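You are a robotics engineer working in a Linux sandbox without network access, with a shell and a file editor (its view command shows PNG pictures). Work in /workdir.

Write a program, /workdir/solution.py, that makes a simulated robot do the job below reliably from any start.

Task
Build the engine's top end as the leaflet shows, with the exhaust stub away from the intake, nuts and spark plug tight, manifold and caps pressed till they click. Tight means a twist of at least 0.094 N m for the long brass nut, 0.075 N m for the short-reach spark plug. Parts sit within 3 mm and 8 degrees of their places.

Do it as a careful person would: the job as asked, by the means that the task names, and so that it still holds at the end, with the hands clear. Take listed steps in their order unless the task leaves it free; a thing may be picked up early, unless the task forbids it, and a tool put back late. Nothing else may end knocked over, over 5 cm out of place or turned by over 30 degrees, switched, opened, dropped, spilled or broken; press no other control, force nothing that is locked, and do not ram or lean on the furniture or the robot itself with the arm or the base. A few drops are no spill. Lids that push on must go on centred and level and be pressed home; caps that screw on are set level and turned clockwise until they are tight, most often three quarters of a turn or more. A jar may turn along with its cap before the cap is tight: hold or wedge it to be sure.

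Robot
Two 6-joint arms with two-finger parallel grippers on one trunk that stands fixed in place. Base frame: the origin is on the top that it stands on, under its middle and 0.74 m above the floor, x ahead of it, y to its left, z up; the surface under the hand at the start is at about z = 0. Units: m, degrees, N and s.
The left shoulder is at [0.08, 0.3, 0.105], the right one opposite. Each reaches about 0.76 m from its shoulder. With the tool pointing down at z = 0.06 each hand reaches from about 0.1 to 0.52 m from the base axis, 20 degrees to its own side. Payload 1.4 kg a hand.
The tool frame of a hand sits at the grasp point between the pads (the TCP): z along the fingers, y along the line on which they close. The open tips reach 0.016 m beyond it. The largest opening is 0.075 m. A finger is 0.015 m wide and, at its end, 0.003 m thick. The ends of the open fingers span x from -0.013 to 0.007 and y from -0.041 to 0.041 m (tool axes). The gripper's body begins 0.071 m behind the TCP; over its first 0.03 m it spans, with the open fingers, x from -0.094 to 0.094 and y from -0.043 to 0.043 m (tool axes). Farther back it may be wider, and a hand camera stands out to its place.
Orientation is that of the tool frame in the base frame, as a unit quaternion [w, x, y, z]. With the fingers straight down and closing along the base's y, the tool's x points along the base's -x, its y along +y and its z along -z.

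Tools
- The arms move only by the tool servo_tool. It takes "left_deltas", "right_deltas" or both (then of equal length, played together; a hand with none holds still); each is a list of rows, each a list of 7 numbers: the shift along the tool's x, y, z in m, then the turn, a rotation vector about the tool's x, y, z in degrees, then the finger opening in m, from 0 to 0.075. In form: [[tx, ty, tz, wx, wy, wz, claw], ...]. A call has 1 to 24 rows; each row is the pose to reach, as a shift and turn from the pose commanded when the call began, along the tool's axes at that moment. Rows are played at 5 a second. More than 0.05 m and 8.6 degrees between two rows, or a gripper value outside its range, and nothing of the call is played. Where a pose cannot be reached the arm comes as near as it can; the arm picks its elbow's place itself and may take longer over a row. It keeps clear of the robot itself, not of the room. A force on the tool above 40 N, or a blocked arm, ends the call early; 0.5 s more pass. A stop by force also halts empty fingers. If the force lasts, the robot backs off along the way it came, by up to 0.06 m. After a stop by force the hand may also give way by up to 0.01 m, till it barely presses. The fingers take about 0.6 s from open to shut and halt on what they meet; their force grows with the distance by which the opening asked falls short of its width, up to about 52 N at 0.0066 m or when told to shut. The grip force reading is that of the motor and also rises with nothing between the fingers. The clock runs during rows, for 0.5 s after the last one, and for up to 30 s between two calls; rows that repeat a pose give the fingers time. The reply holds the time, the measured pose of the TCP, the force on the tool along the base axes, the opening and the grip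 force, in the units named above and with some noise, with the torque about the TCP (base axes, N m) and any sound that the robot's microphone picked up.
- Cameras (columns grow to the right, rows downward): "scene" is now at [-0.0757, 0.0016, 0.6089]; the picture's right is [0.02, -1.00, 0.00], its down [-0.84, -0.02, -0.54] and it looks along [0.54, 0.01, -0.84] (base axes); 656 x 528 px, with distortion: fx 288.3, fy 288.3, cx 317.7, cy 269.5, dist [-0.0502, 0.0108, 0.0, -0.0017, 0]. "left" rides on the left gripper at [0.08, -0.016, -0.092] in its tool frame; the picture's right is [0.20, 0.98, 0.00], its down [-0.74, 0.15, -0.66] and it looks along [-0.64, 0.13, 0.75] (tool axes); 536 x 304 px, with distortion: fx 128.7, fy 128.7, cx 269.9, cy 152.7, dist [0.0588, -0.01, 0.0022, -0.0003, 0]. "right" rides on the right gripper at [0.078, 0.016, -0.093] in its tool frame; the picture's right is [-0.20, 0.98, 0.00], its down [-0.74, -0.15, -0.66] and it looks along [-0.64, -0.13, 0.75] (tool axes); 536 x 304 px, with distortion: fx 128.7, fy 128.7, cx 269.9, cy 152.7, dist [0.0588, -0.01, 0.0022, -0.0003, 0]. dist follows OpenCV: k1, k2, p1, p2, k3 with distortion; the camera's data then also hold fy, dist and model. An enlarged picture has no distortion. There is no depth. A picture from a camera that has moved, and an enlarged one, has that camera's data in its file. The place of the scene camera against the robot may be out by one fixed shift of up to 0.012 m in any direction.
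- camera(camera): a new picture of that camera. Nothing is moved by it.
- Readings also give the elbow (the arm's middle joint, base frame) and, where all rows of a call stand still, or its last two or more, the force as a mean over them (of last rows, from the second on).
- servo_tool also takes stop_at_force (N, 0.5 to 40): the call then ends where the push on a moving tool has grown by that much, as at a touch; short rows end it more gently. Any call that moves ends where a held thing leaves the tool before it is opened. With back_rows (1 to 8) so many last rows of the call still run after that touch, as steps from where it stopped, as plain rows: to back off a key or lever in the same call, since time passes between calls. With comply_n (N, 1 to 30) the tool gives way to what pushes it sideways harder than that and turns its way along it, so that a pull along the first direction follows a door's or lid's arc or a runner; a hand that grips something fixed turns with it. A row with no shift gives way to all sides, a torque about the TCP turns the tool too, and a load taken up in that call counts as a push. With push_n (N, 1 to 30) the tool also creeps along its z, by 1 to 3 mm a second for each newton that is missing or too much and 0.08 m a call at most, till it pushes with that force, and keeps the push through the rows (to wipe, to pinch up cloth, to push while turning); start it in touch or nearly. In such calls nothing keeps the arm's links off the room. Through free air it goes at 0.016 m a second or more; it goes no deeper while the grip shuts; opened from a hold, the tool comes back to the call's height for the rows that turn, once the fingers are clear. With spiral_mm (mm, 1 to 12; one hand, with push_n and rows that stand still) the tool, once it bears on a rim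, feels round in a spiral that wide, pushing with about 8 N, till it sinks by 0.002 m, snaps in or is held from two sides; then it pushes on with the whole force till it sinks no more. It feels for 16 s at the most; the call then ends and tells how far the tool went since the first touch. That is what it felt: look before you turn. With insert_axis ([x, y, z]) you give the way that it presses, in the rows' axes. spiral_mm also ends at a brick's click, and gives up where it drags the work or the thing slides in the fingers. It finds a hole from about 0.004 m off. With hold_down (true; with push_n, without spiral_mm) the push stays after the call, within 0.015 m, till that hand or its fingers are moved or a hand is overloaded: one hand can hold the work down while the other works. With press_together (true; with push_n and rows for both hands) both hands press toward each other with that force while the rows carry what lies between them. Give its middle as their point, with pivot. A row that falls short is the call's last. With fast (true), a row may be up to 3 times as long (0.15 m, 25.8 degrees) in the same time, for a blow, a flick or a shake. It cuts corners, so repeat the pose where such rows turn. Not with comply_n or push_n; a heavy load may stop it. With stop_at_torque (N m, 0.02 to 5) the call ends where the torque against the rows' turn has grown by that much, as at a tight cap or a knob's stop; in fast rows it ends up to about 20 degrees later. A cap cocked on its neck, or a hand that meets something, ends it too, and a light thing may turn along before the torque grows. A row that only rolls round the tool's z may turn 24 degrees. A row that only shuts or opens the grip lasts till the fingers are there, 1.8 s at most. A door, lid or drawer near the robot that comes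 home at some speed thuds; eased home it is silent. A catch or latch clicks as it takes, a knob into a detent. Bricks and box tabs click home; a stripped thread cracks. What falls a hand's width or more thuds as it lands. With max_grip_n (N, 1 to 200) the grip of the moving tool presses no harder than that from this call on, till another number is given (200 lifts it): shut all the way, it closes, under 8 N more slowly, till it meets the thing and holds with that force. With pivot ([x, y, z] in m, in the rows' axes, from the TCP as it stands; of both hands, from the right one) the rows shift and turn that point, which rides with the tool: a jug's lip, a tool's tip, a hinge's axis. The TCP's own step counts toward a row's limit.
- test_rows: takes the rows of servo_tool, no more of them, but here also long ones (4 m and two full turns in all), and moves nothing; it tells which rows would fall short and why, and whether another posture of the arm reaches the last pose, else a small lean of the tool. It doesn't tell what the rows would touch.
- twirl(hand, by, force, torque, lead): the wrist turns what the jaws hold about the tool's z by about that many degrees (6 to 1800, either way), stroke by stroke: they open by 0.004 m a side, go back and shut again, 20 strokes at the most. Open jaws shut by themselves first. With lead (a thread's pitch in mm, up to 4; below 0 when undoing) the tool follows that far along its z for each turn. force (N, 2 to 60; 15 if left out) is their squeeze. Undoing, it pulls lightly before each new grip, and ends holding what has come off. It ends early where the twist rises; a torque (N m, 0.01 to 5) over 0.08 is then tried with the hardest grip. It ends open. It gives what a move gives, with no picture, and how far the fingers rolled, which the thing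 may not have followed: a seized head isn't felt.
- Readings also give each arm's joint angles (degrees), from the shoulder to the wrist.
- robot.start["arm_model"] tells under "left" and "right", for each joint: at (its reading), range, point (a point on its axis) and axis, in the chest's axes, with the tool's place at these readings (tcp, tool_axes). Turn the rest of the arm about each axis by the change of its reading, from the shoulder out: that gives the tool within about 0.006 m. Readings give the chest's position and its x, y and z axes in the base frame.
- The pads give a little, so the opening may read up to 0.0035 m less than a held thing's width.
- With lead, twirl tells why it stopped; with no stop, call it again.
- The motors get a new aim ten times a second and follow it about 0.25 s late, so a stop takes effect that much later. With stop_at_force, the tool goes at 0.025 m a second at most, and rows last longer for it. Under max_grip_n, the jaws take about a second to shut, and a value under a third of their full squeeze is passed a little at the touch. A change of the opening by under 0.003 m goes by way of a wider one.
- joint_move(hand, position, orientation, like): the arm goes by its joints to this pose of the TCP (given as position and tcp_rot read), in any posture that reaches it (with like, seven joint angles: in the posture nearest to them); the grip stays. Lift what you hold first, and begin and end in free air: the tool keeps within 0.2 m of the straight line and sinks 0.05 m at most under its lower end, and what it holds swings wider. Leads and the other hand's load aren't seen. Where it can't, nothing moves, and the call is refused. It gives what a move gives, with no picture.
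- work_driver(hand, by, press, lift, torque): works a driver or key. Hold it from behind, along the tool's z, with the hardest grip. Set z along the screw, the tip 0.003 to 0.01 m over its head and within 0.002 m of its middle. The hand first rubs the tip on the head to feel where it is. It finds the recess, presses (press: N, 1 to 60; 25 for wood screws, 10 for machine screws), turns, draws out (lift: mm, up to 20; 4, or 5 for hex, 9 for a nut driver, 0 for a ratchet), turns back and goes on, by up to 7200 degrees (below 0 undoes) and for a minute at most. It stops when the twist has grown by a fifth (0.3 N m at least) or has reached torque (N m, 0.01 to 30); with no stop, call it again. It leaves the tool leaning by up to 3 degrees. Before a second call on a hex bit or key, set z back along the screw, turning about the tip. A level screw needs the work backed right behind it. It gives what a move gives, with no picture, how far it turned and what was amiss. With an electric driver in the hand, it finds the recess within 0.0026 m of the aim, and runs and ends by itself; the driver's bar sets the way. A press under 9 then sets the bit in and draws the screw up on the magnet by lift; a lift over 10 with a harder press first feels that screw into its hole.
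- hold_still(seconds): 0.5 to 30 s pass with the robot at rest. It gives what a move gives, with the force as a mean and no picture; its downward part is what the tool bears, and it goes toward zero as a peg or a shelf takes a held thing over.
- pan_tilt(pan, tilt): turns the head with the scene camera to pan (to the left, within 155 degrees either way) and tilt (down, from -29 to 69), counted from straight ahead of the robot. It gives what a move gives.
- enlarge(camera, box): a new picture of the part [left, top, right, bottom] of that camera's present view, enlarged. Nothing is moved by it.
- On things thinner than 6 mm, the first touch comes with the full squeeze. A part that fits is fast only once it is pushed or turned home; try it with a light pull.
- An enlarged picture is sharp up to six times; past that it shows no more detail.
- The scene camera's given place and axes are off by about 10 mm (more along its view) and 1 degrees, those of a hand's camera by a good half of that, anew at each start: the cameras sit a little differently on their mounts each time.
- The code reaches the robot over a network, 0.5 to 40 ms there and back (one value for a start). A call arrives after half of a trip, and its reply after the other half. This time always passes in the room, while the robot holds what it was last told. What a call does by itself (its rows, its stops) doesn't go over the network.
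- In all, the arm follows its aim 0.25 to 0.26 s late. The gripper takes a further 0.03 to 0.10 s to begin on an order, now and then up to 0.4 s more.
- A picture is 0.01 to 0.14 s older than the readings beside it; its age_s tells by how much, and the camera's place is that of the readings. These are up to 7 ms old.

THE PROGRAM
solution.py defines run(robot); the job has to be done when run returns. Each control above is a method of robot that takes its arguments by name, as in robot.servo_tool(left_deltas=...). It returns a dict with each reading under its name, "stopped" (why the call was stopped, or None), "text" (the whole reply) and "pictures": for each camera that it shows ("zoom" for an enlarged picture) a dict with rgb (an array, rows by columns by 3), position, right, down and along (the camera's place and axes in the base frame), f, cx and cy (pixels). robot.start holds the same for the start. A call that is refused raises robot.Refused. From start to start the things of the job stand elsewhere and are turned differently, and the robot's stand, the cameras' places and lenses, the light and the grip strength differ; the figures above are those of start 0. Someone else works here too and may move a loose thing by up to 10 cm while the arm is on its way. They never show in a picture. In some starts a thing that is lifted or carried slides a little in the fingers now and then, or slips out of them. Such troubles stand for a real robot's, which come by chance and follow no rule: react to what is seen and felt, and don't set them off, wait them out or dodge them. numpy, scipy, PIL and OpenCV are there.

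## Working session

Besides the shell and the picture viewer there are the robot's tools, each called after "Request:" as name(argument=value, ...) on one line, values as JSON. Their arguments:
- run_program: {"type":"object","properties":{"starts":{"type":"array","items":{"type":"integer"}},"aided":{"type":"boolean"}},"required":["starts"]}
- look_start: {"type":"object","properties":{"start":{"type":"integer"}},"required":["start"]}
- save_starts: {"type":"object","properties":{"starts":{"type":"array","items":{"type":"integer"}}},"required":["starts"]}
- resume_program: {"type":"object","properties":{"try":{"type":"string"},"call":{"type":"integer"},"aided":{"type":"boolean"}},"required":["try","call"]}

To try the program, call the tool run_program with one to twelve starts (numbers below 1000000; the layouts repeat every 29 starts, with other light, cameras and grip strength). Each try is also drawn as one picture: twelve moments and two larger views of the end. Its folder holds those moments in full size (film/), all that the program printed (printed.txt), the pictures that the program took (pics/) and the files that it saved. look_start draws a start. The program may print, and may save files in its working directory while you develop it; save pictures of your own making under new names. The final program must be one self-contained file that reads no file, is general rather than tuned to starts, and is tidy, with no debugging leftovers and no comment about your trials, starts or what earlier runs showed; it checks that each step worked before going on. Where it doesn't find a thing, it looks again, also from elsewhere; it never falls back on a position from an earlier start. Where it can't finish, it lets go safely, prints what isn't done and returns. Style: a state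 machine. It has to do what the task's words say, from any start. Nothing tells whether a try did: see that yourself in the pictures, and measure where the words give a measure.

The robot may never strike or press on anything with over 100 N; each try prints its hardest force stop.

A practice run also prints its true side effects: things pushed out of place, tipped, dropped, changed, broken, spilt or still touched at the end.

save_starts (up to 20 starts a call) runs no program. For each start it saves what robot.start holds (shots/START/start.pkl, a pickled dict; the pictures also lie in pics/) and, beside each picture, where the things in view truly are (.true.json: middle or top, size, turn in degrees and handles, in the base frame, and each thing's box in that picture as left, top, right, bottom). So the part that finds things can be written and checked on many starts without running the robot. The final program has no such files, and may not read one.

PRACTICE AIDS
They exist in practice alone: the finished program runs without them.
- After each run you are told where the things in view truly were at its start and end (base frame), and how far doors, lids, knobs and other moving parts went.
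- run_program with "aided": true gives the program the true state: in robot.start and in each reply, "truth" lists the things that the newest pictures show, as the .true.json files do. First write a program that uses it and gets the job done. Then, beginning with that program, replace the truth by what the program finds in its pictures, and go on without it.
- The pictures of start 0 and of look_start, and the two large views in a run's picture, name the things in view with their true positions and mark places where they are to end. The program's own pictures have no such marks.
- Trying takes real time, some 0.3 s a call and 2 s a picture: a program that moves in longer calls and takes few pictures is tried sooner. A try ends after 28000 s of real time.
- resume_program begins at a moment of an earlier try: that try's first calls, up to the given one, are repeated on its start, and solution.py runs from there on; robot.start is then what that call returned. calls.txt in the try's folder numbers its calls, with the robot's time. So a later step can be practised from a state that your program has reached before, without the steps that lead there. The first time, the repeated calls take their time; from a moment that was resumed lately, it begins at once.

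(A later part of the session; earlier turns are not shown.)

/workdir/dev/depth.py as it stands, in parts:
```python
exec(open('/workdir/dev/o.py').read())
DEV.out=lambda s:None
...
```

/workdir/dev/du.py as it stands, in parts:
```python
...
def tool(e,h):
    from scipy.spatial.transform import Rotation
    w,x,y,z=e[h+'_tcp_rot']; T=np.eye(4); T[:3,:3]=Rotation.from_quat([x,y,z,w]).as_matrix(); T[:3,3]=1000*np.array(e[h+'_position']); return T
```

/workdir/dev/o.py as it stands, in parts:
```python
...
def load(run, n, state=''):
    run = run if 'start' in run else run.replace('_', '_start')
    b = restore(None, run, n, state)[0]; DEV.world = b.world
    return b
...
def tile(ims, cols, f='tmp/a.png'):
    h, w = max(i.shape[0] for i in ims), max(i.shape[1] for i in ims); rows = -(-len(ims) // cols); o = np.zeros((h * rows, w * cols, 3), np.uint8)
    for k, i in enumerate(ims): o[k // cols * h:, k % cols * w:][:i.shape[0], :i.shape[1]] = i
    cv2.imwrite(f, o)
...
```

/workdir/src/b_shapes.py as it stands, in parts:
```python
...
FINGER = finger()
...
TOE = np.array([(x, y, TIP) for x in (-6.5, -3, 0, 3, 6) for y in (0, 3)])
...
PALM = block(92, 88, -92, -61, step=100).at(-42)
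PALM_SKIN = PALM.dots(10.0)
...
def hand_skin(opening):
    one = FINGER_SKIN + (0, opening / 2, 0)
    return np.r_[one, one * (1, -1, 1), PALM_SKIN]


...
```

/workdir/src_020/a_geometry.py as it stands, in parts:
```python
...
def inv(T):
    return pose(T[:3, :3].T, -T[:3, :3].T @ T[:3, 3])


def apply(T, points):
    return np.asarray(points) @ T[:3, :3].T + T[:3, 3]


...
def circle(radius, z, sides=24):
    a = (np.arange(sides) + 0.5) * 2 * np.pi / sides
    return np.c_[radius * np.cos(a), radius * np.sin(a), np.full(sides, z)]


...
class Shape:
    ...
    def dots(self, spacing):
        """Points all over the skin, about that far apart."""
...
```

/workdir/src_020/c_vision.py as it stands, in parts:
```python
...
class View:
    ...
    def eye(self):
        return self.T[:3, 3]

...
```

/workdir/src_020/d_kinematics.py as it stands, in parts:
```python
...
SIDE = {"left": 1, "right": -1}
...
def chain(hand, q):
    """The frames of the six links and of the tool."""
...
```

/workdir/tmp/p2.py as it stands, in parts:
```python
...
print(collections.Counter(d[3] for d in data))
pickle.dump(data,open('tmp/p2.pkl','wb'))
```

```bash
cd /workdir; cat > dev/keep.py <<'E'
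exec(open('/workdir/dev/o.py').read())
from scipy.optimize import least_squares
D=[x for f in glob.glob('tmp/probe3_*.pkl') for x in pickle.load(open(f,'rb')) if x[3] is not None]
print(len(D),collections.Counter((x[1],x[4][1][19:]) for x in D), collections.Counter(x[4][2] for x in D).most_common(5))
D=[x for x in D if x[4][2]<5]
D+=[('right',0,22,b[:6]+0.75*(a[:6]-b[:6]),(0,w,0),0) for k,a,b,w in pickle.load(open('tmp/p2.pkl','rb')) if a[6]-b[6]<5]
F=np.array([chain(x[0],x[3]) for x in D]); N=len(D)
hull=lambda p:p[__import__('scipy.spatial').spatial.ConvexHull(p).vertices]
FS=np.r_[TOE,FINGER.dots(12.0)]; PS=PALM.dots(22.0); print(len(FS),len(PS))
def sk(o): one=FS+(0,o/2,0); return np.r_[one,one*(1,-1,1),PS]
SK=np.array([apply(f[-1],sk(x[2])) for f,x in zip(F,D)]).astype(np.float32)
names=['tip' if p[2]>5 else 'fing' for p in sk(0)[:2*len(FS)]]+['palm']*len(PS)+['cam0','cam1','cam2','w0','w1','w2']+['fore']*5
P0=dict(m=12,mf=0,mp=0,a=34,b=100,ang=45,top=70,r1=35,h1=140,sy=40,sy2=40,sr=35,sx=20,t0=50,th0=8,t1=45,th1=60,t2=22,lean=0.1,
  c0x=88,c0y=30,c0z=-100,c0r=14,c1x=88,c1y=0,c1z=-100,c1r=14,c2x=55,c2y=10,c2z=-105,c2r=12,wr=40,w2=38,fr=40,oth=0)
def model(P,detail=False):
    loc=np.array([[P['c%d%s'%(k,c)] for c in 'xyz']+[1] for k in range(3)]+[(-44,0,-115,1),(-44,0,-166,1)])
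    loc=np.repeat(loc[None],N,0); loc[:,:,1]*=np.array([-SIDE[x[0]] for x in D])[:,None]
    B=np.einsum('nij,nkj->nki',F[:,-1],loc)[...,:3]
    w2=(F[:,3]@[70,0,50,1])[:,None,:3]; fo=F[:,3,None,:3,3]+np.linspace(0,1,5)[None,:,None]*(F[:,2,None,:3,3]-F[:,3,None,:3,3])
    pts=np.concatenate([SK,B,w2,fo],1).astype(np.float32)
    rad=np.r_[[{'tip':0,'fing':P['mf'],'palm':P['mp']}[n] for n in names[:SK.shape[1]]],P['c0r'],P['c1r'],P['c2r'],P['wr'],P['wr'],P['w2'],[P['fr']]*5]
    x,y,z=pts[...,0],pts[...,1],pts[...,2]
    def comb(*ds):
        ds=np.array(ds); return np.sqrt((np.maximum(ds,0)**2).sum(0))+np.minimum(ds.max(0),0)
    dx,dy=abs(x-60),abs(abs(y)-300); c,s=math.cos(math.radians(P['ang'])),math.sin(math.radians(P['ang']))
    out={'hull':comb(dx-P['a'],(dy-P['b'])*s+z*c,z-P['top']),'link1':comb(np.hypot(dx,dy)-P['r1'],z-P['h1'])}
    L=np.einsum('nij,nkj->nki',np.linalg.inv(F[:,0]),np.concatenate([pts,np.ones(pts.shape[:2]+(1,))],2))
    out['sh']=comb(np.hypot(L[...,0]-P['sx'],L[...,2])-P['sr'],np.maximum(L[...,1]-P['sy'],-L[...,1]-P['sy2']))
    r=np.hypot(x,y)
    out['t0']=comb(r-P['t0'],z-P['th0']); out['t1']=comb(r-P['t1'],z-P['th1']); out['t2']=np.hypot(x+P['lean']*np.maximum(z-100,0),y)-P['t2']
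    A=np.array(list(out.values()))-rad-P['m']
    if detail:
        k=A.transpose(1,0,2).reshape(N,-1).argmin(1); return [(list(out)[i//len(rad)],names[i%len(rad)]) for i in k]
    return A.min((0,2))-P['oth']*np.array(['other' in x[4][1] for x in D])
K=list(P0); x0=np.array([P0[k] for k in K],float); sc=np.array([0.02 if k=='lean' else 1 for k in K])
r=least_squares(lambda x:np.r_[model(dict(zip(K,x0+x*sc))),0.05*x],np.full(len(K),0.01),loss='soft_l1',f_scale=1.5,max_nfev=25,jac=lambda x:np.array([(np.r_[model(dict(zip(K,x0+(x+0.2*e)*sc))),0.05*(x+0.2*e)]-f0)/0.2 for f0 in [np.r_[model(dict(zip(K,x0+x*sc))),0.05*x]] for e in np.eye(len(K))]).T)
P=dict(zip(K,x0+r.x*sc)); print({k:round(float(v),2 if k=='lean' else 1) for k,v in P.items()})
res=model(P); g=collections.defaultdict(list)
for k,e,x in zip(model(P,True),res,D): g[k+(x[4][1][-5:],)].append(e)
for k,e in sorted(g.items()): print(k,len(e),np.percentile(e,(0,10,50,90,100)))
E
time python3 dev/keep.py
```

```text
1229 Counter({(0, "the robot's body"): 998, (2, "the robot's body"): 197, (1, "the robot's body"): 20, (1, 'the other arm'): 14}) [(4.0, 615), (3.0, 611), (5.0, 3)]
106 100
{'m': -32.3, 'mf': 8.9, 'mp': 20.2, 'a': 63.4, 'b': 117.0, 'ang': 117.1, 'top': 91.7, 'r1': 75.4, 'h1': 140.7, 'sy': 36.2, 'sy2': 33.3, 'sr': 108.7, 'sx': -11.4, 't0': 129.5, 'th0': 29.5, 't1': 78.2, 'th1': 101.8, 't2': 45.3, 'lean': 0.4, 'c0x': 69.6, 'c0y': 17.1, 'c0z': -91.4, 'c0r': 27.3, 'c1x': 55.4, 'c1y': 27.1, 'c1z': -100.6, 'c1r': 22.0, 'c2x': 63.4, 'c2y': -33.1, 'c2z': -72.2, 'c2r': -1.7, 'wr': 50.2, 'w2': 38.5, 'fr': 40.0, 'oth': 9.6}
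('hull', 'cam0', ' body') 8 [-13.7 -11.9  -5.7   3.4  12.7]
('hull', 'cam1', ' body') 2 [-9.7 -7.5  1.3 10.  12.2]
('hull', 'fing', ' body') 304 [-26.5 -10.2  -1.4   8.9  32.6]
('hull', 'fing', 'r arm') 5 [-19.1 -17.  -13.1  -5.3  -1.5]
('hull', 'palm', ' body') 110 [-25.3 -10.3   1.5  10.6  20.7]
('hull', 'palm', 'r arm') 1 [-12. -12. -12. -12. -12.]
('hull', 'tip', ' body') 29 [-14.  -11.7  -1.4  11.2  28.7]
('hull', 'tip', 'r arm') 2 [-10.7  -8.4   1.   10.4  12.8]
('link1', 'cam0', ' body') 13 [-10.5  -4.3   0.8   4.9   5.7]
('link1', 'cam0', 'r arm') 1 [-10.3 -10.3 -10.3 -10.3 -10.3]
('link1', 'cam1', ' body') 1 [-0.7 -0.7 -0.7 -0.7 -0.7]
('link1', 'cam2', ' body') 2 [-5.5 -5.  -3.  -1.  -0.5]
('link1', 'fing', ' body') 8 [-13.3  -7.8  -0.8   1.6   4.1]
('link1', 'fing', 'r arm') 3 [ 4.2  4.7  6.7 22.7 26.7]
('link1', 'palm', ' body') 1 [7.1 7.1 7.1 7.1 7.1]
('link1', 'palm', 'r arm') 1 [2.5 2.5 2.5 2.5 2.5]
('link1', 'tip', ' body') 17 [-24.3  -8.    0.3   9.3  23.1]
('link1', 'tip', 'r arm') 1 [3.2 3.2 3.2 3.2 3.2]
('sh', 'cam0', ' body') 185 [-12.   -6.4  -0.1   7.3  13.7]
('sh', 'cam1', ' body') 21 [-3.6 -1.4 -0.1  5.5  9. ]
('sh', 'cam2', ' body') 10 [-0.3 -0.3  0.9  4.6 14.4]
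('sh', 'fing', ' body') 128 [-11.3  -5.   -0.6  10.9  20.4]
('sh', 'palm', ' body') 389 [-14.1  -6.7  -0.1   6.1  23.5]
('t0', 'cam0', ' body') 1 [3. 3. 3. 3. 3.]
('t0', 'fing', ' body') 11 [-26.5 -25.8  -5.9   7.5  10.3]
('t0', 'palm', ' body') 7 [-11.   -7.6  -3.5   4.6   4.8]
('t0', 'tip', ' body') 9 [-2.6 -1.   2.7  8.6 16.2]
('t1', 'cam0', ' body') 1 [0.2 0.2 0.2 0.2 0.2]
('t1', 'cam1', ' body') 1 [-9.9 -9.9 -9.9 -9.9 -9.9]
('t1', 'fing', ' body') 70 [-14.   -9.5   1.1  12.2  23. ]
('t1', 'palm', ' body') 42 [-9.3 -7.3 -1.6  6.2 16.7]
('t1', 'tip', ' body') 17 [-8.3 -5.8  3.1 20.4 20.7]
('t1', 'w2', ' body') 1 [-3. -3. -3. -3. -3.]
('t2', 'cam0', ' body') 18 [-10.1  -8.   -0.5   5.    7. ]
('t2', 'cam1', ' body') 2 [-1.4 -1.   0.6  2.3  2.7]
('t2', 'cam2', ' body') 1 [-5.4 -5.4 -5.4 -5.4 -5.4]
('t2', 'fing', ' body') 6 [ 0.3  1.   9.2 13.7 14.4]
('t2', 'palm', ' body') 21 [-13.6 -11.4  -3.5   7.5   9.1]
('t2', 'tip', ' body') 1 [7. 7. 7. 7. 7.]
('t2', 'w1', ' body') 1 [0.2 0.2 0.2 0.2 0.2]
('t2', 'w2', ' body') 1 [16.2 16.2 16.2 16.2 16.2]
real	1m27.891s
user	1m13.512s
sys	0m14.203s
```

```bash
cd /workdir; cat > tmp/k2.py <<'E'
exec(open('/workdir/dev/o.py').read())
D=[x for f in glob.glob('tmp/probe3_*.pkl') for x in pickle.load(open(f,'rb')) if x[3] is not None and x[0]=='right' and x[1]!=1]
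pts=np.concatenate([apply(chain(x[0],x[3])[-1],hand_skin(x[2])[:-len(PALM_SKIN)]) for x in D])
pal=np.concatenate([apply(chain(x[0],x[3])[-1],PALM_SKIN) for x in D])
cam=np.concatenate([apply(chain(x[0],x[3])[-1],[(78,16,-93)]) for x in D])
ims=[]
for lo,hi in ((0,10),(15,28),(30,45),(55,70),(85,105),(120,160)):
    im=np.full((300,640,3),255,np.uint8)
    for P,c,r in ((pts,(120,120,120),0),(pal,(255,120,0),0),(cam,(0,0,255),1)):
        for x,y,z in P[(P[:,2]>lo)&(P[:,2]<hi)]: cv2.circle(im,(int(160-y),int(200-x)),r,c,-1)
    cv2.rectangle(im,(360,106),(560,174),(0,160,0)); cv2.circle(im,(160,200),50,(0,160,0)); cv2.putText(im,str(lo),(5,20),0,0.6,0)
    ims.append(im)
tile(ims,2)
E
python3 tmp/k2.py
```

```text
(no output)
```

View /workdir/tmp/a.png

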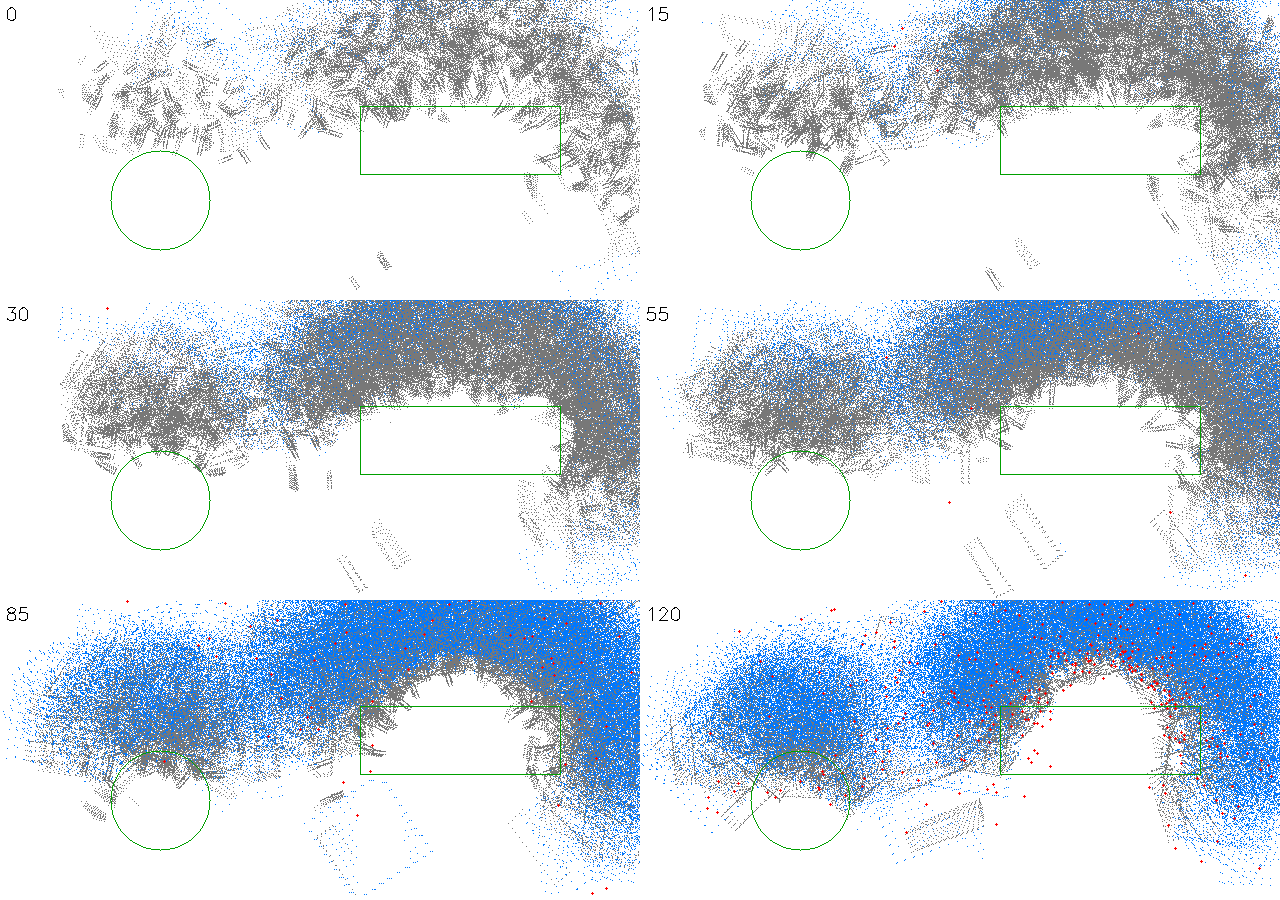

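```bash
cd /workdir && ls && wc -l src/* && cat src/h_planning.py
```

```text
build.py
dev
ed.py
kin0.py
lt.py
marks
mk.py
mont.py
mp.py
n.sh
pics
runs
shots
sm.sh
solution.py
src
src_017
src_020
start0
tmp
v.sh
   217 src/a_geometry.py
   245 src/b_shapes.py
   196 src/c_vision.py
   158 src/d_kinematics.py
   149 src/e_world.py
   243 src/f_seeing.py
   281 src/g_robot.py
   348 src/h_planning.py
   153 src/i_surveying.py
   206 src/j_handling.py
   408 src/k_builder.py
  2604 total


# ---------------------------------------------------------------- planning ways and grasps

HOVER = 16.0


def balls(arm, frames):
    """Middles and radii of balls that cover the camera, the wrist and the forearm."""
    lens = apply(arm.mount, (0, 0, -12))
    on_tool = [lens, 0.65 * lens + (0, 0, -42), 0.3 * lens + (0, 0, -84), (-44, 0, -115), (-44, 0, -166)]
    elbow, wrist = frames[2, :3, 3], frames[3, :3, 3]
    forearm = wrist + np.linspace(0, 1, 5)[:, None] * (elbow - wrist)
    return (np.r_[apply(frames[-1], on_tool), apply(frames[3], [(70, 0, 50)]), forearm],
            np.array([18, 10, 10, 42, 42, 38, 42, 40, 40, 40, 45]))


def room(arm, q, solids, opening, carried=None, shy=0.0):
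    """How far the arm at these readings stays from the solids and, less shy, from itself. A margin that grows with
    the distance from the fingertips is taken off."""
    frames = arm.frames(q)
    skin = hand_skin(opening) if carried is None else np.r_[hand_skin(opening), carried]
    middles, radii = balls(arm, frames)
    points = apply(frames[-1], skin)
    apart = np.r_[distances(solids, points, 25.0), distances(solids, middles, 70.0)]
    for limb, low, high, radius in ((frames[1], 40, 264, 22 + shy), (frames[0], -105, 35, 38 + shy)):
        x, y, z = apply(inv(limb), np.r_[points, middles[:4]]).T
        apart[:len(x)] = np.minimum(apart[:len(x)], np.sqrt(x * x + y * y + (z - np.clip(z, low, high)) ** 2) - radius)
    return float((apart - np.r_[0.04 * np.maximum(TIP - skin[:, 2], 0), radii + 4]).min())


def raised(arm, q, height):
    """Readings with the tool that much higher, drawn away from the arm's foot if it is close to it, and leaning
    outward no more than the wrist needs."""
    T = chain(arm.hand, q)[-1]
    outward = np.clip(200 - norm((T[:3, 3] - foot(arm.hand))[:2]), 0, 0.7 * height)
    T = shift(*outward * turn(2, q[0])[:2, 0], height) @ T
    for lean in range(0, 80, 3):
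        higher = joints(arm.hand, nudged(T, np.r_[0, 0, 0, -lean * turn(2, q[0])[:3, 1]]))
        if leeway(higher) >= min(leeway(q), 1.0) - 0.01:
            return higher
    return None


def route(arm, goal, at_a_pinch):
    """The corners of a way from the arm's aim to the goal: up, across and down. None where there is no clear one."""
    solids, opening, carried = arm.world.solids(), arm.opening, arm.carried
    ladders = []
    for q in (arm.aim, goal):
        rungs = [q] + [raised(arm, q, height) for height in (25, 55, 90, 130, 170, 210, 250)]
        ladders.append([rung for rung in rungs if rung is not None])

    others, sizes = balls(arm.other, arm.other.frames(arm.other.q))
    others, sizes = np.r_[others, apply(arm.other.tool, [(-10, 0, -25)])], np.r_[sizes, 45]

    def spare(q):
        middles, radii = balls(arm, arm.frames(q))
        apart = np.linalg.norm(middles[:, None] - others, axis=2) - radii[:, None] - sizes
        return min(apart.min() - 40, room(arm, q, solids, opening, carried, 18))

    def clear(a, b, enough):
        count = int(np.abs((b - a) * (8, 8, 6, 5, 3, 2.5)).sum() / 22) + 2
        return all(spare(a + (b - a) * k / (count - 1)) >= enough for k in sorted(range(count), key=lambda k: k % 4))

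    pairs = sorted(itertools.product(*(range(len(ladder)) for ladder in ladders)), key=sum)
    tucks = (None, (-15, 0, 60, 0), (-35, 20, 85, 0), (-20, -55, 10, 0))
    margins = (14.0, 5.0, min(-3.0, spare(arm.aim) - 1))[:3 if at_a_pinch else 2]
    for enough, tuck, swing in itertools.product(margins, tucks, (1, 0.6)):
        for up, down in pairs:
            a, b = ladders[0][up], ladders[1][down]
            detour = [np.r_[swing * q[0], tuck or q[1:5], q[5]] for q in (a, b) if tuck or swing < 1]
            across = [a, *detour, b]
            if all(clear(p, q, enough) for p, q in zip(across, across[1:])):
                return ladders[0][1:up + 1] + across[1:-1] + ladders[1][down::-1]
    return None


def strain(q):
    """The cost of a posture: infinite out of reach, high near the ends of the joints."""
    if leeway(q) < 1:
        return math.inf
    return (max(0.0, 6 - leeway(q)) / 4) ** 2 + (q[5] / 200) ** 2 + (q[4] / 100) ** 2 + (q[1] / 110) ** 2


def crowding(clearance):
    """The cost of having only that much room."""
    if clearance < -1:
        return math.inf
    return (max(0.0, 6 - clearance) / 3.2) ** 3 + 3 * max(0.0, 2.2 - clearance) ** 2


def bite(points):
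    """How far the deepest of some points in the tool's frame lies within the outline of the pads."""
    x, _, z = points.T
    return float(np.min([TIP - 0.5 - z, 5.5 - x, (x + 20.3 - 0.9 * z) / 1.345], 0).max(initial=-99))


def grasp_pose(hold, azimuth, lean):
    """The tool's pose in the part's frame. The camera's side of the hand rises with the lean."""
    cosine, sine = math.cos(math.radians(lean)), math.sin(math.radians(lean))
    inward = hold.depth - 6 * (abs(cosine) + abs(sine))
    height = hold.top - inward if cosine > -0.01 else hold.bottom + inward
    return turn(2, azimuth) @ shift(hold.aside * np.sign(lean), 0, height) @ turn(1, lean) @ DOWN @ shift(z=6 - TIP)


VARIANTS = sorted((a + b + c, spare, shallow, slide) for (spare, a), (shallow, b), (slide, c) in itertools.product(
    ((14, 0), (9, 0.6), (5.5, 2), (4, 5)), ((0, 0), (4, 1.5), (7, 3)), ((0, 0), (1, 0.4), (-1, 0.4), (2, 1), (-2, 1))))


class Grasp:
    """One way to take a part that has the pose T, or to set it down so. The fingers turn a part that lies askew."""

    def __init__(self, arm, kind, T, hold, azimuth, lean, skew=0.0):
        self.arm, self.kind, self.T, self.hold, self.azimuth, self.lean = arm, kind, T, hold, azimuth, lean
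        self.key = arm.hand, hold, azimuth % kind.period if kind.period else 0, lean
        self.tool = T @ grasp_pose(hold, azimuth, lean)
        cornered = kind.period == 60 and azimuth % 60 != 0
        self.width = hold.width * (1.15 if cornered else 1)
        self.span = (self.width + 11 * math.sin(math.radians(abs(skew)))) / math.cos(math.radians(skew))
        self.opening, self.grounded, self.snug, self.whole_cost = self.width + 14, False, False, None
        slant = 180 - tilt_of(self.tool)
        self.cost = math.inf
        if slant < 62:
            edge_on = kind is WASHER and lean < -35
            self.cost = (slant / 35) ** 2 + (4 * self.tool[2, 1]) ** 2 + kind.holds.index(hold) + 3 * cornered + 4 * edge_on
            across = -SIDE[arm.hand] * (self.tool[1, 3] - arm.world.base[1, 3])
            self.cost += strain(arm.reading(self.tool)) + (max(0.0, across - 80) / 40) ** 2 + abs(skew) / 4
        if self.cost < math.inf and leeway(arm.reading(self.over(HOVER))) < 0.5:
            self.cost = math.inf

    def over(self, margin):
        """The tool's pose, raised till the fingertips are that far above the part."""
        top = apply(self.T, self.kind.corners)[:, 2].max()
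        return shift(z=top + margin - apply(self.tool, TOE)[:, 2].min()) @ self.tool

    def allowed(self):
        """Whether the robot lets the hand come down to the part and a little round it."""
        arm = self.arm
        hover = arm.reading(self.over(HOVER))
        path = [raised(arm, hover, 90), raised(arm, hover, 40), hover]
        path += [arm.reading(shift(*aside) @ self.tool) for aside in ((0, 0, 10), *circle(3, -3, 4))]
        return arm.allows([q for q in path if leeway(q) > 0], self.opening)

    def fitted(self, solids):
        """Chooses the opening, the height and the spot on the part that suit the surroundings. Gives the whole cost."""
        if self.whole_cost is None:
            self.whole_cost = math.inf
            breadth = solids[:, 4:6].max(1) if self.kind.height < 2 else solids[:, 4:6].min(1)
            below = (breadth + solids[:, 6] > 16) & (solids[:, 7] < max(18, self.kind.underside(self.T) + 1.5))
            floors, walls = solids[below], solids[~below]
            floors[:, 7] += min(0.0, self.kind.underside(self.T) + 1)
            if self.cost < math.inf and self._room(shift(z=9) @ self.tool, self.span, floors, walls) > -4:
                self._vary(floors, walls)
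        return self.whole_cost

    def _room(self, tool, opening, floors, walls):
        q, lens = self.arm.reading(tool), apply(tool @ self.arm.mount, [(0, 0, -12)])
        return min(room(self.arm, q, walls, opening), distances(floors, lens)[0] - 21) if leeway(q) >= 0.5 else -99

    def _vary(self, floors, walls):
        plain, hold, thickness, tries = self.tool, self.hold, self.kind.height, 5
        flat = 30 if hold.width > 50 else 0
        band = np.array(list(itertools.product(np.linspace(-flat, flat, 1 + flat), [self.width / 2],
                                               np.linspace(hold.bottom, hold.top, 9))))
        bands = [apply(self.T @ turn(2, self.azimuth), band * (1, side, 1)) for side in (1, -1)]
        for price, spare, shallow, slide in VARIANTS:
            cost, opening = self.cost + price, self.span + spare
            if cost >= self.whole_cost or not tries:
                break
            tool = shift(*slide * (11 if flat else 2.5) * unit(plain[:2, 0])) @ plain
            skin = np.r_[hand_skin(opening), toes(self.width), toes((self.width + opening) / 2)]
            points, margins = apply(tool, skin), 0.05 * (TIP - skin[:, 2])
            lift = float((floor_under(floors, points, 1.2) + margins - points[:, 2]).max())
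            tool = shift(z=max(shallow, lift)) @ tool
            depth = min(np.mean([bite(apply(inv(tool), each) + (error, 0, 0)) for error in (-3, 0, 3)]) for each in bands)
            cost += 0.4 * max(0.0, 5 - depth) + 2.5 * max(0.0, min(3.0, 0.4 * thickness) - depth)
            tips = min(distances(walls, apply(tool, skin[skin[:, 2] > 0][:-2 * len(TOE) * 2])).min(),
                       distances(walls, apply(tool, toes(self.width))).min() + 1.5)
            if opening <= 75 and depth > min(2.0, 0.45 * thickness - 1.3) and cost + crowding(tips) < self.whole_cost:
                cost, tries = cost + crowding(min(tips, self._room(tool, opening, floors, walls))), tries - 1
                if cost < self.whole_cost:
                    under = [floor_under(floors, apply(tool, toes(opening)), margin) for margin in (-3, 3)]
                    self.whole_cost, self.tool, self.opening, self.snug = cost, tool, opening, tips < 2.5
                    self.grounded = lift > shallow - 1.5 and (np.ptp(under) < 1 or thickness < 2)
                    self.why = f"spare {spare} shallow {shallow} slide {slide} lift {lift:.1f} bite {depth:.1f} tips {tips:.1f}"  #D


def leans(kind, hold):
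    """The leans at which the pads close on a hold and not on something wider."""
    wider = kind.corners[np.abs(kind.corners[:, 1]) > 0.58 * hold.width]
    return [lean for lean in range(-180, 180, 5) if bite(apply(inv(grasp_pose(hold, 0, lean)), wider)) < -2]


def grasps(arms, kind, T, skew=0.0):
    """The reachable ways to take a part, not yet checked for room."""
    T = about(T, kind.middle)(np.r_[np.zeros(5), skew])
    flipped = about(T, kind.middle)(np.r_[0, 0, 0, 180 * T[:3, 1]])
    poses = [each for each in (T, flipped) if each[2, 2] > -0.5] if kind.reversible else [T]
    found = []
    for P, hold in itertools.product(poses, kind.holds):
        for lean, azimuth in itertools.product(leans(kind, hold), range(0, 360, kind.facets or 15)):
            _, across, up, _ = (P @ turn(2, azimuth) @ turn(1, lean))[2]
            if up > 0.45 and abs(across) < 0.54:
                found += [Grasp(arm, kind, P, hold, azimuth, lean, skew) for arm in arms]
    return [grasp for grasp in found if grasp.cost < math.inf]


class Placing:
    """The best way for an arm to bring a part, which has the pose grip in the tool's frame, to its seat: how the
    part is turned, how high it is let go, and how far it can be turned back and forth there."""

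    ABOVE = 9.0

    def __init__(self, arm, step, grip, width, solids):
        def free(seat, height):
            q = arm.reading(shift(z=height) @ seat @ inv(grip))
            return room(arm, q, solids, self.opening) + 2 if leeway(q) >= 1 else -99.0

        def swing(seat, way):
            return next((a for a in range(0, 90, 6) if min(free(seat @ turn(2, way * (a + 6)), height)
                                                           for height in (0, step.entry + 4)) < 1.5), 90)

        self.cost, self.seat, self.release, self.swing = math.inf, step.seat, 0.0, (0, 0)
        self.opening = 7 + (1.155 * step.kind.holds[0].width if step.thread else width)
        least, best, most = step.slide
        options = []
        for yaw in range(0, 360, 15 if step.kind.period < 180 else step.kind.period):
            seat = step.seat @ turn(2, yaw)
            over = arm.reading(shift(z=step.entry + self.ABOVE) @ seat @ inv(grip))
            options.append((strain(over) + ((180 - tilt_of(grip)) / 35) ** 2, yaw, seat))
        for cost, _, seat in sorted(options, key=lambda each: each[:2]):
            for release in range(least, most + 1, 4):
                total = cost + (3 + 0.06 * release if release > best else 0)
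                if total >= self.cost:
                    break
                total, swings = total + crowding(free(seat, release)), (0, 0)
                if step.thread and total < self.cost:
                    swings = swing(seat, 1), swing(seat, -1)
                    total += 400 / sum(swings) - 2 if sum(swings) >= 72 else math.inf
                if total < self.cost:
                    self.cost, self.seat, self.release, self.swing = total, seat, release, swings
            if step.thread and self.cost < math.inf:
                break


def dragging(world, arms, part):
    """For a flat part that lies close by a wall: an arm, the tool's pose with the shut fingertips on the part, and a
    level step that draws it into the open. Else None."""
    solids, level, steps = world.solids(but=part), part.kind.underside(part.T), circle(19, 0, 16)
    walls, options = solids[solids[:, 7] > level + 1.5], []
    if part.kind is not WASHER or part.kind.tilt(part.T) > 10 or beside(walls, part.middle[None]).min() > 14:
        return None
    free = sum(np.minimum(beside(walls, part.middle + share * steps).min(0), 25) for share in (0.5, 1))
    step = steps[np.argmax(free + floor_under(solids, part.middle + steps, -3).clip(max=level))]
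    for arm, yaw in itertools.product(arms, range(0, 360, 15)):
        tool = shift(*part.middle + 0.15 * step + part.kind.middle) @ turn(2, yaw) @ DOWN @ shift(z=-TIP)
        q = arm.reading(tool)
        if strain(q) < math.inf:
            options.append((strain(q) + crowding(room(arm, q, walls, 0) - 2), arm, tool, step))
    cost, *best = min(options, key=lambda each: each[0], default=[math.inf])
    return best if cost < math.inf else None


Plan = collections.namedtuple("Plan", "cost grasp stage", defaults=[math.inf, None, None])
Plan.__doc__ = """How to take a part and, if it can't go to its seat at once, how to set it down on the way."""


class Planner:
    """Finds how to get a part to its seat. Grasps like those that have failed cost more."""

    def __init__(self, world, arms, step, part, failed):
        self.world, self.arms, self.step, self.kind, self.failed = world, arms, step, part.kind, failed
        self.solids = world.solids(but=part)
        self._placings = {}

    def placing_cost(self, grasp):
        """The reed valve's flange hides how it is turned, so a grasp of it is the better the more turns it suits."""
        def cost(azimuth):
            key = hand, hold, azimuth, lean
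            if key not in self._placings:
                self._placings[key] = Placing(grasp.arm, self.step, inv(grasp_pose(*key[1:])), grasp.width, self.solids).cost
            return self._placings[key]

        hand, hold, turned, lean = grasp.key
        if self.kind is REED:
            return cost(turned) + np.mean([min(cost(azimuth), 12) for azimuth in range(15, 180, 30)]) - 2
        return cost(turned if self.kind.facets == 180 else 0)

    def options(self, T, skews=(0,)):
        found = [grasp for skew in skews for grasp in grasps(self.arms, self.kind, T, skew)]
        for grasp in found:
            alike = [1 - norm(gap(tool, grasp.tool)) / 60 for arm, tool in self.failed if arm is grasp.arm]
            grasp.cost += 2.5 * np.maximum(alike, 0).sum() ** 2
        return sorted(found, key=lambda grasp: grasp.cost)

    def direct(self, options, best=Plan()):
        """The cheapest of the grasps with which the part can be fitted."""
        for grasp in sorted(options, key=lambda each: each.cost + (each.lean / 35) ** 2):
            if grasp.cost + (grasp.lean / 35) ** 2 < best.cost and abs(grasp.lean) <= 65:
                placing = self.placing_cost(grasp)
                if grasp.cost + placing < best.cost and grasp.fitted(self.solids) + placing < best.cost and grasp.allowed:
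                    best = Plan(grasp.whole_cost + placing, grasp)
        return best

    def stages(self):
        """For each arm, the free spot on the table that suits it best."""
        spots = np.array([(x, y, 0.0) for x in range(-210, 160, 15) for y in range(-450, 451, 15)])
        taken = np.r_[self.solids[self.solids[:, 7] > 0], self.world.blind]
        free = np.minimum(beside(taken, spots).min(0) - self.kind.radius, 45)
        reaches = [np.linalg.norm((spots - apply(self.world.base, foot(arm.hand)))[:, :2], axis=1) for arm in self.arms]
        return [spots[np.argmax(free - 0.2 * abs(reach - 320) - 0.03 * abs(spots[:, 1]))] for reach in reaches]

    def rest(self, grasp):
        """How to set the part down where, or else much as, it lay when it was taken with that grasp."""
        (x, y, _), lift = self.stages()[0], -self.kind.underside(grasp.T)
        middle = apply(grasp.T, self.kind.middle)
        poses = [shift(x, y, lift) @ turn(2, yaw) @ shift(*-middle[:2]) @ grasp.T for yaw in range(0, 360, 20)]
        options = [Grasp(grasp.arm, self.kind, T, grasp.hold, grasp.azimuth, grasp.lean) for T in poses]
        return min(options + [grasp], key=lambda each: each.fitted(self.solids) + 3 * (each is not grasp))

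    def plan(self, T):
        best, round_and_upright = Plan(), not self.kind.facets and abs(T[2, 2]) > 0.8
        for skews in ((0,), (15, -15), (30, -30))[:1 if round_and_upright else 3]:
            if best.cost > 30:
                options = self.options(T, skews)
                best = self.direct(options, best)
                best = self.staged(T, options, best) if best.cost > 11 else best
        return best

    def staged(self, T, options, best):
        """The cheapest way to set the part down where it can be taken better, if that is cheaper than the best so far."""
        firsts = collections.defaultdict(list)
        for grasp in options:
            firsts[grasp.key].append(grasp)
        now = self.kind.tilt(T)
        for tilt in (tilt for tilt in self.kind.rests if tilt == 0 or 30 < abs(tilt) < now + 20):
            for (arm, spot), yaw in itertools.product(zip(self.arms, self.stages()),
                                                      range(0, 360 if tilt else self.kind.period or 1, 30)):
                seconds = grasps([arm], self.kind, self.kind.resting(*spot, yaw, tilt))
                onward = 4 + self.direct(seconds, Plan(25 + abs(tilt) / 5 if abs(tilt) < now - 20 else math.inf)).cost
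                for second in seconds:
                    for first in firsts[second.key]:
                        if all(cost() + second.cost + onward < best.cost
                               for cost in (lambda: first.cost, lambda: first.fitted(self.solids))):
                            cost = first.whole_cost + second.fitted(self.solids) + onward
                            best = Plan(cost, first, second) if cost < best.cost and first.allowed else best
        return best
```

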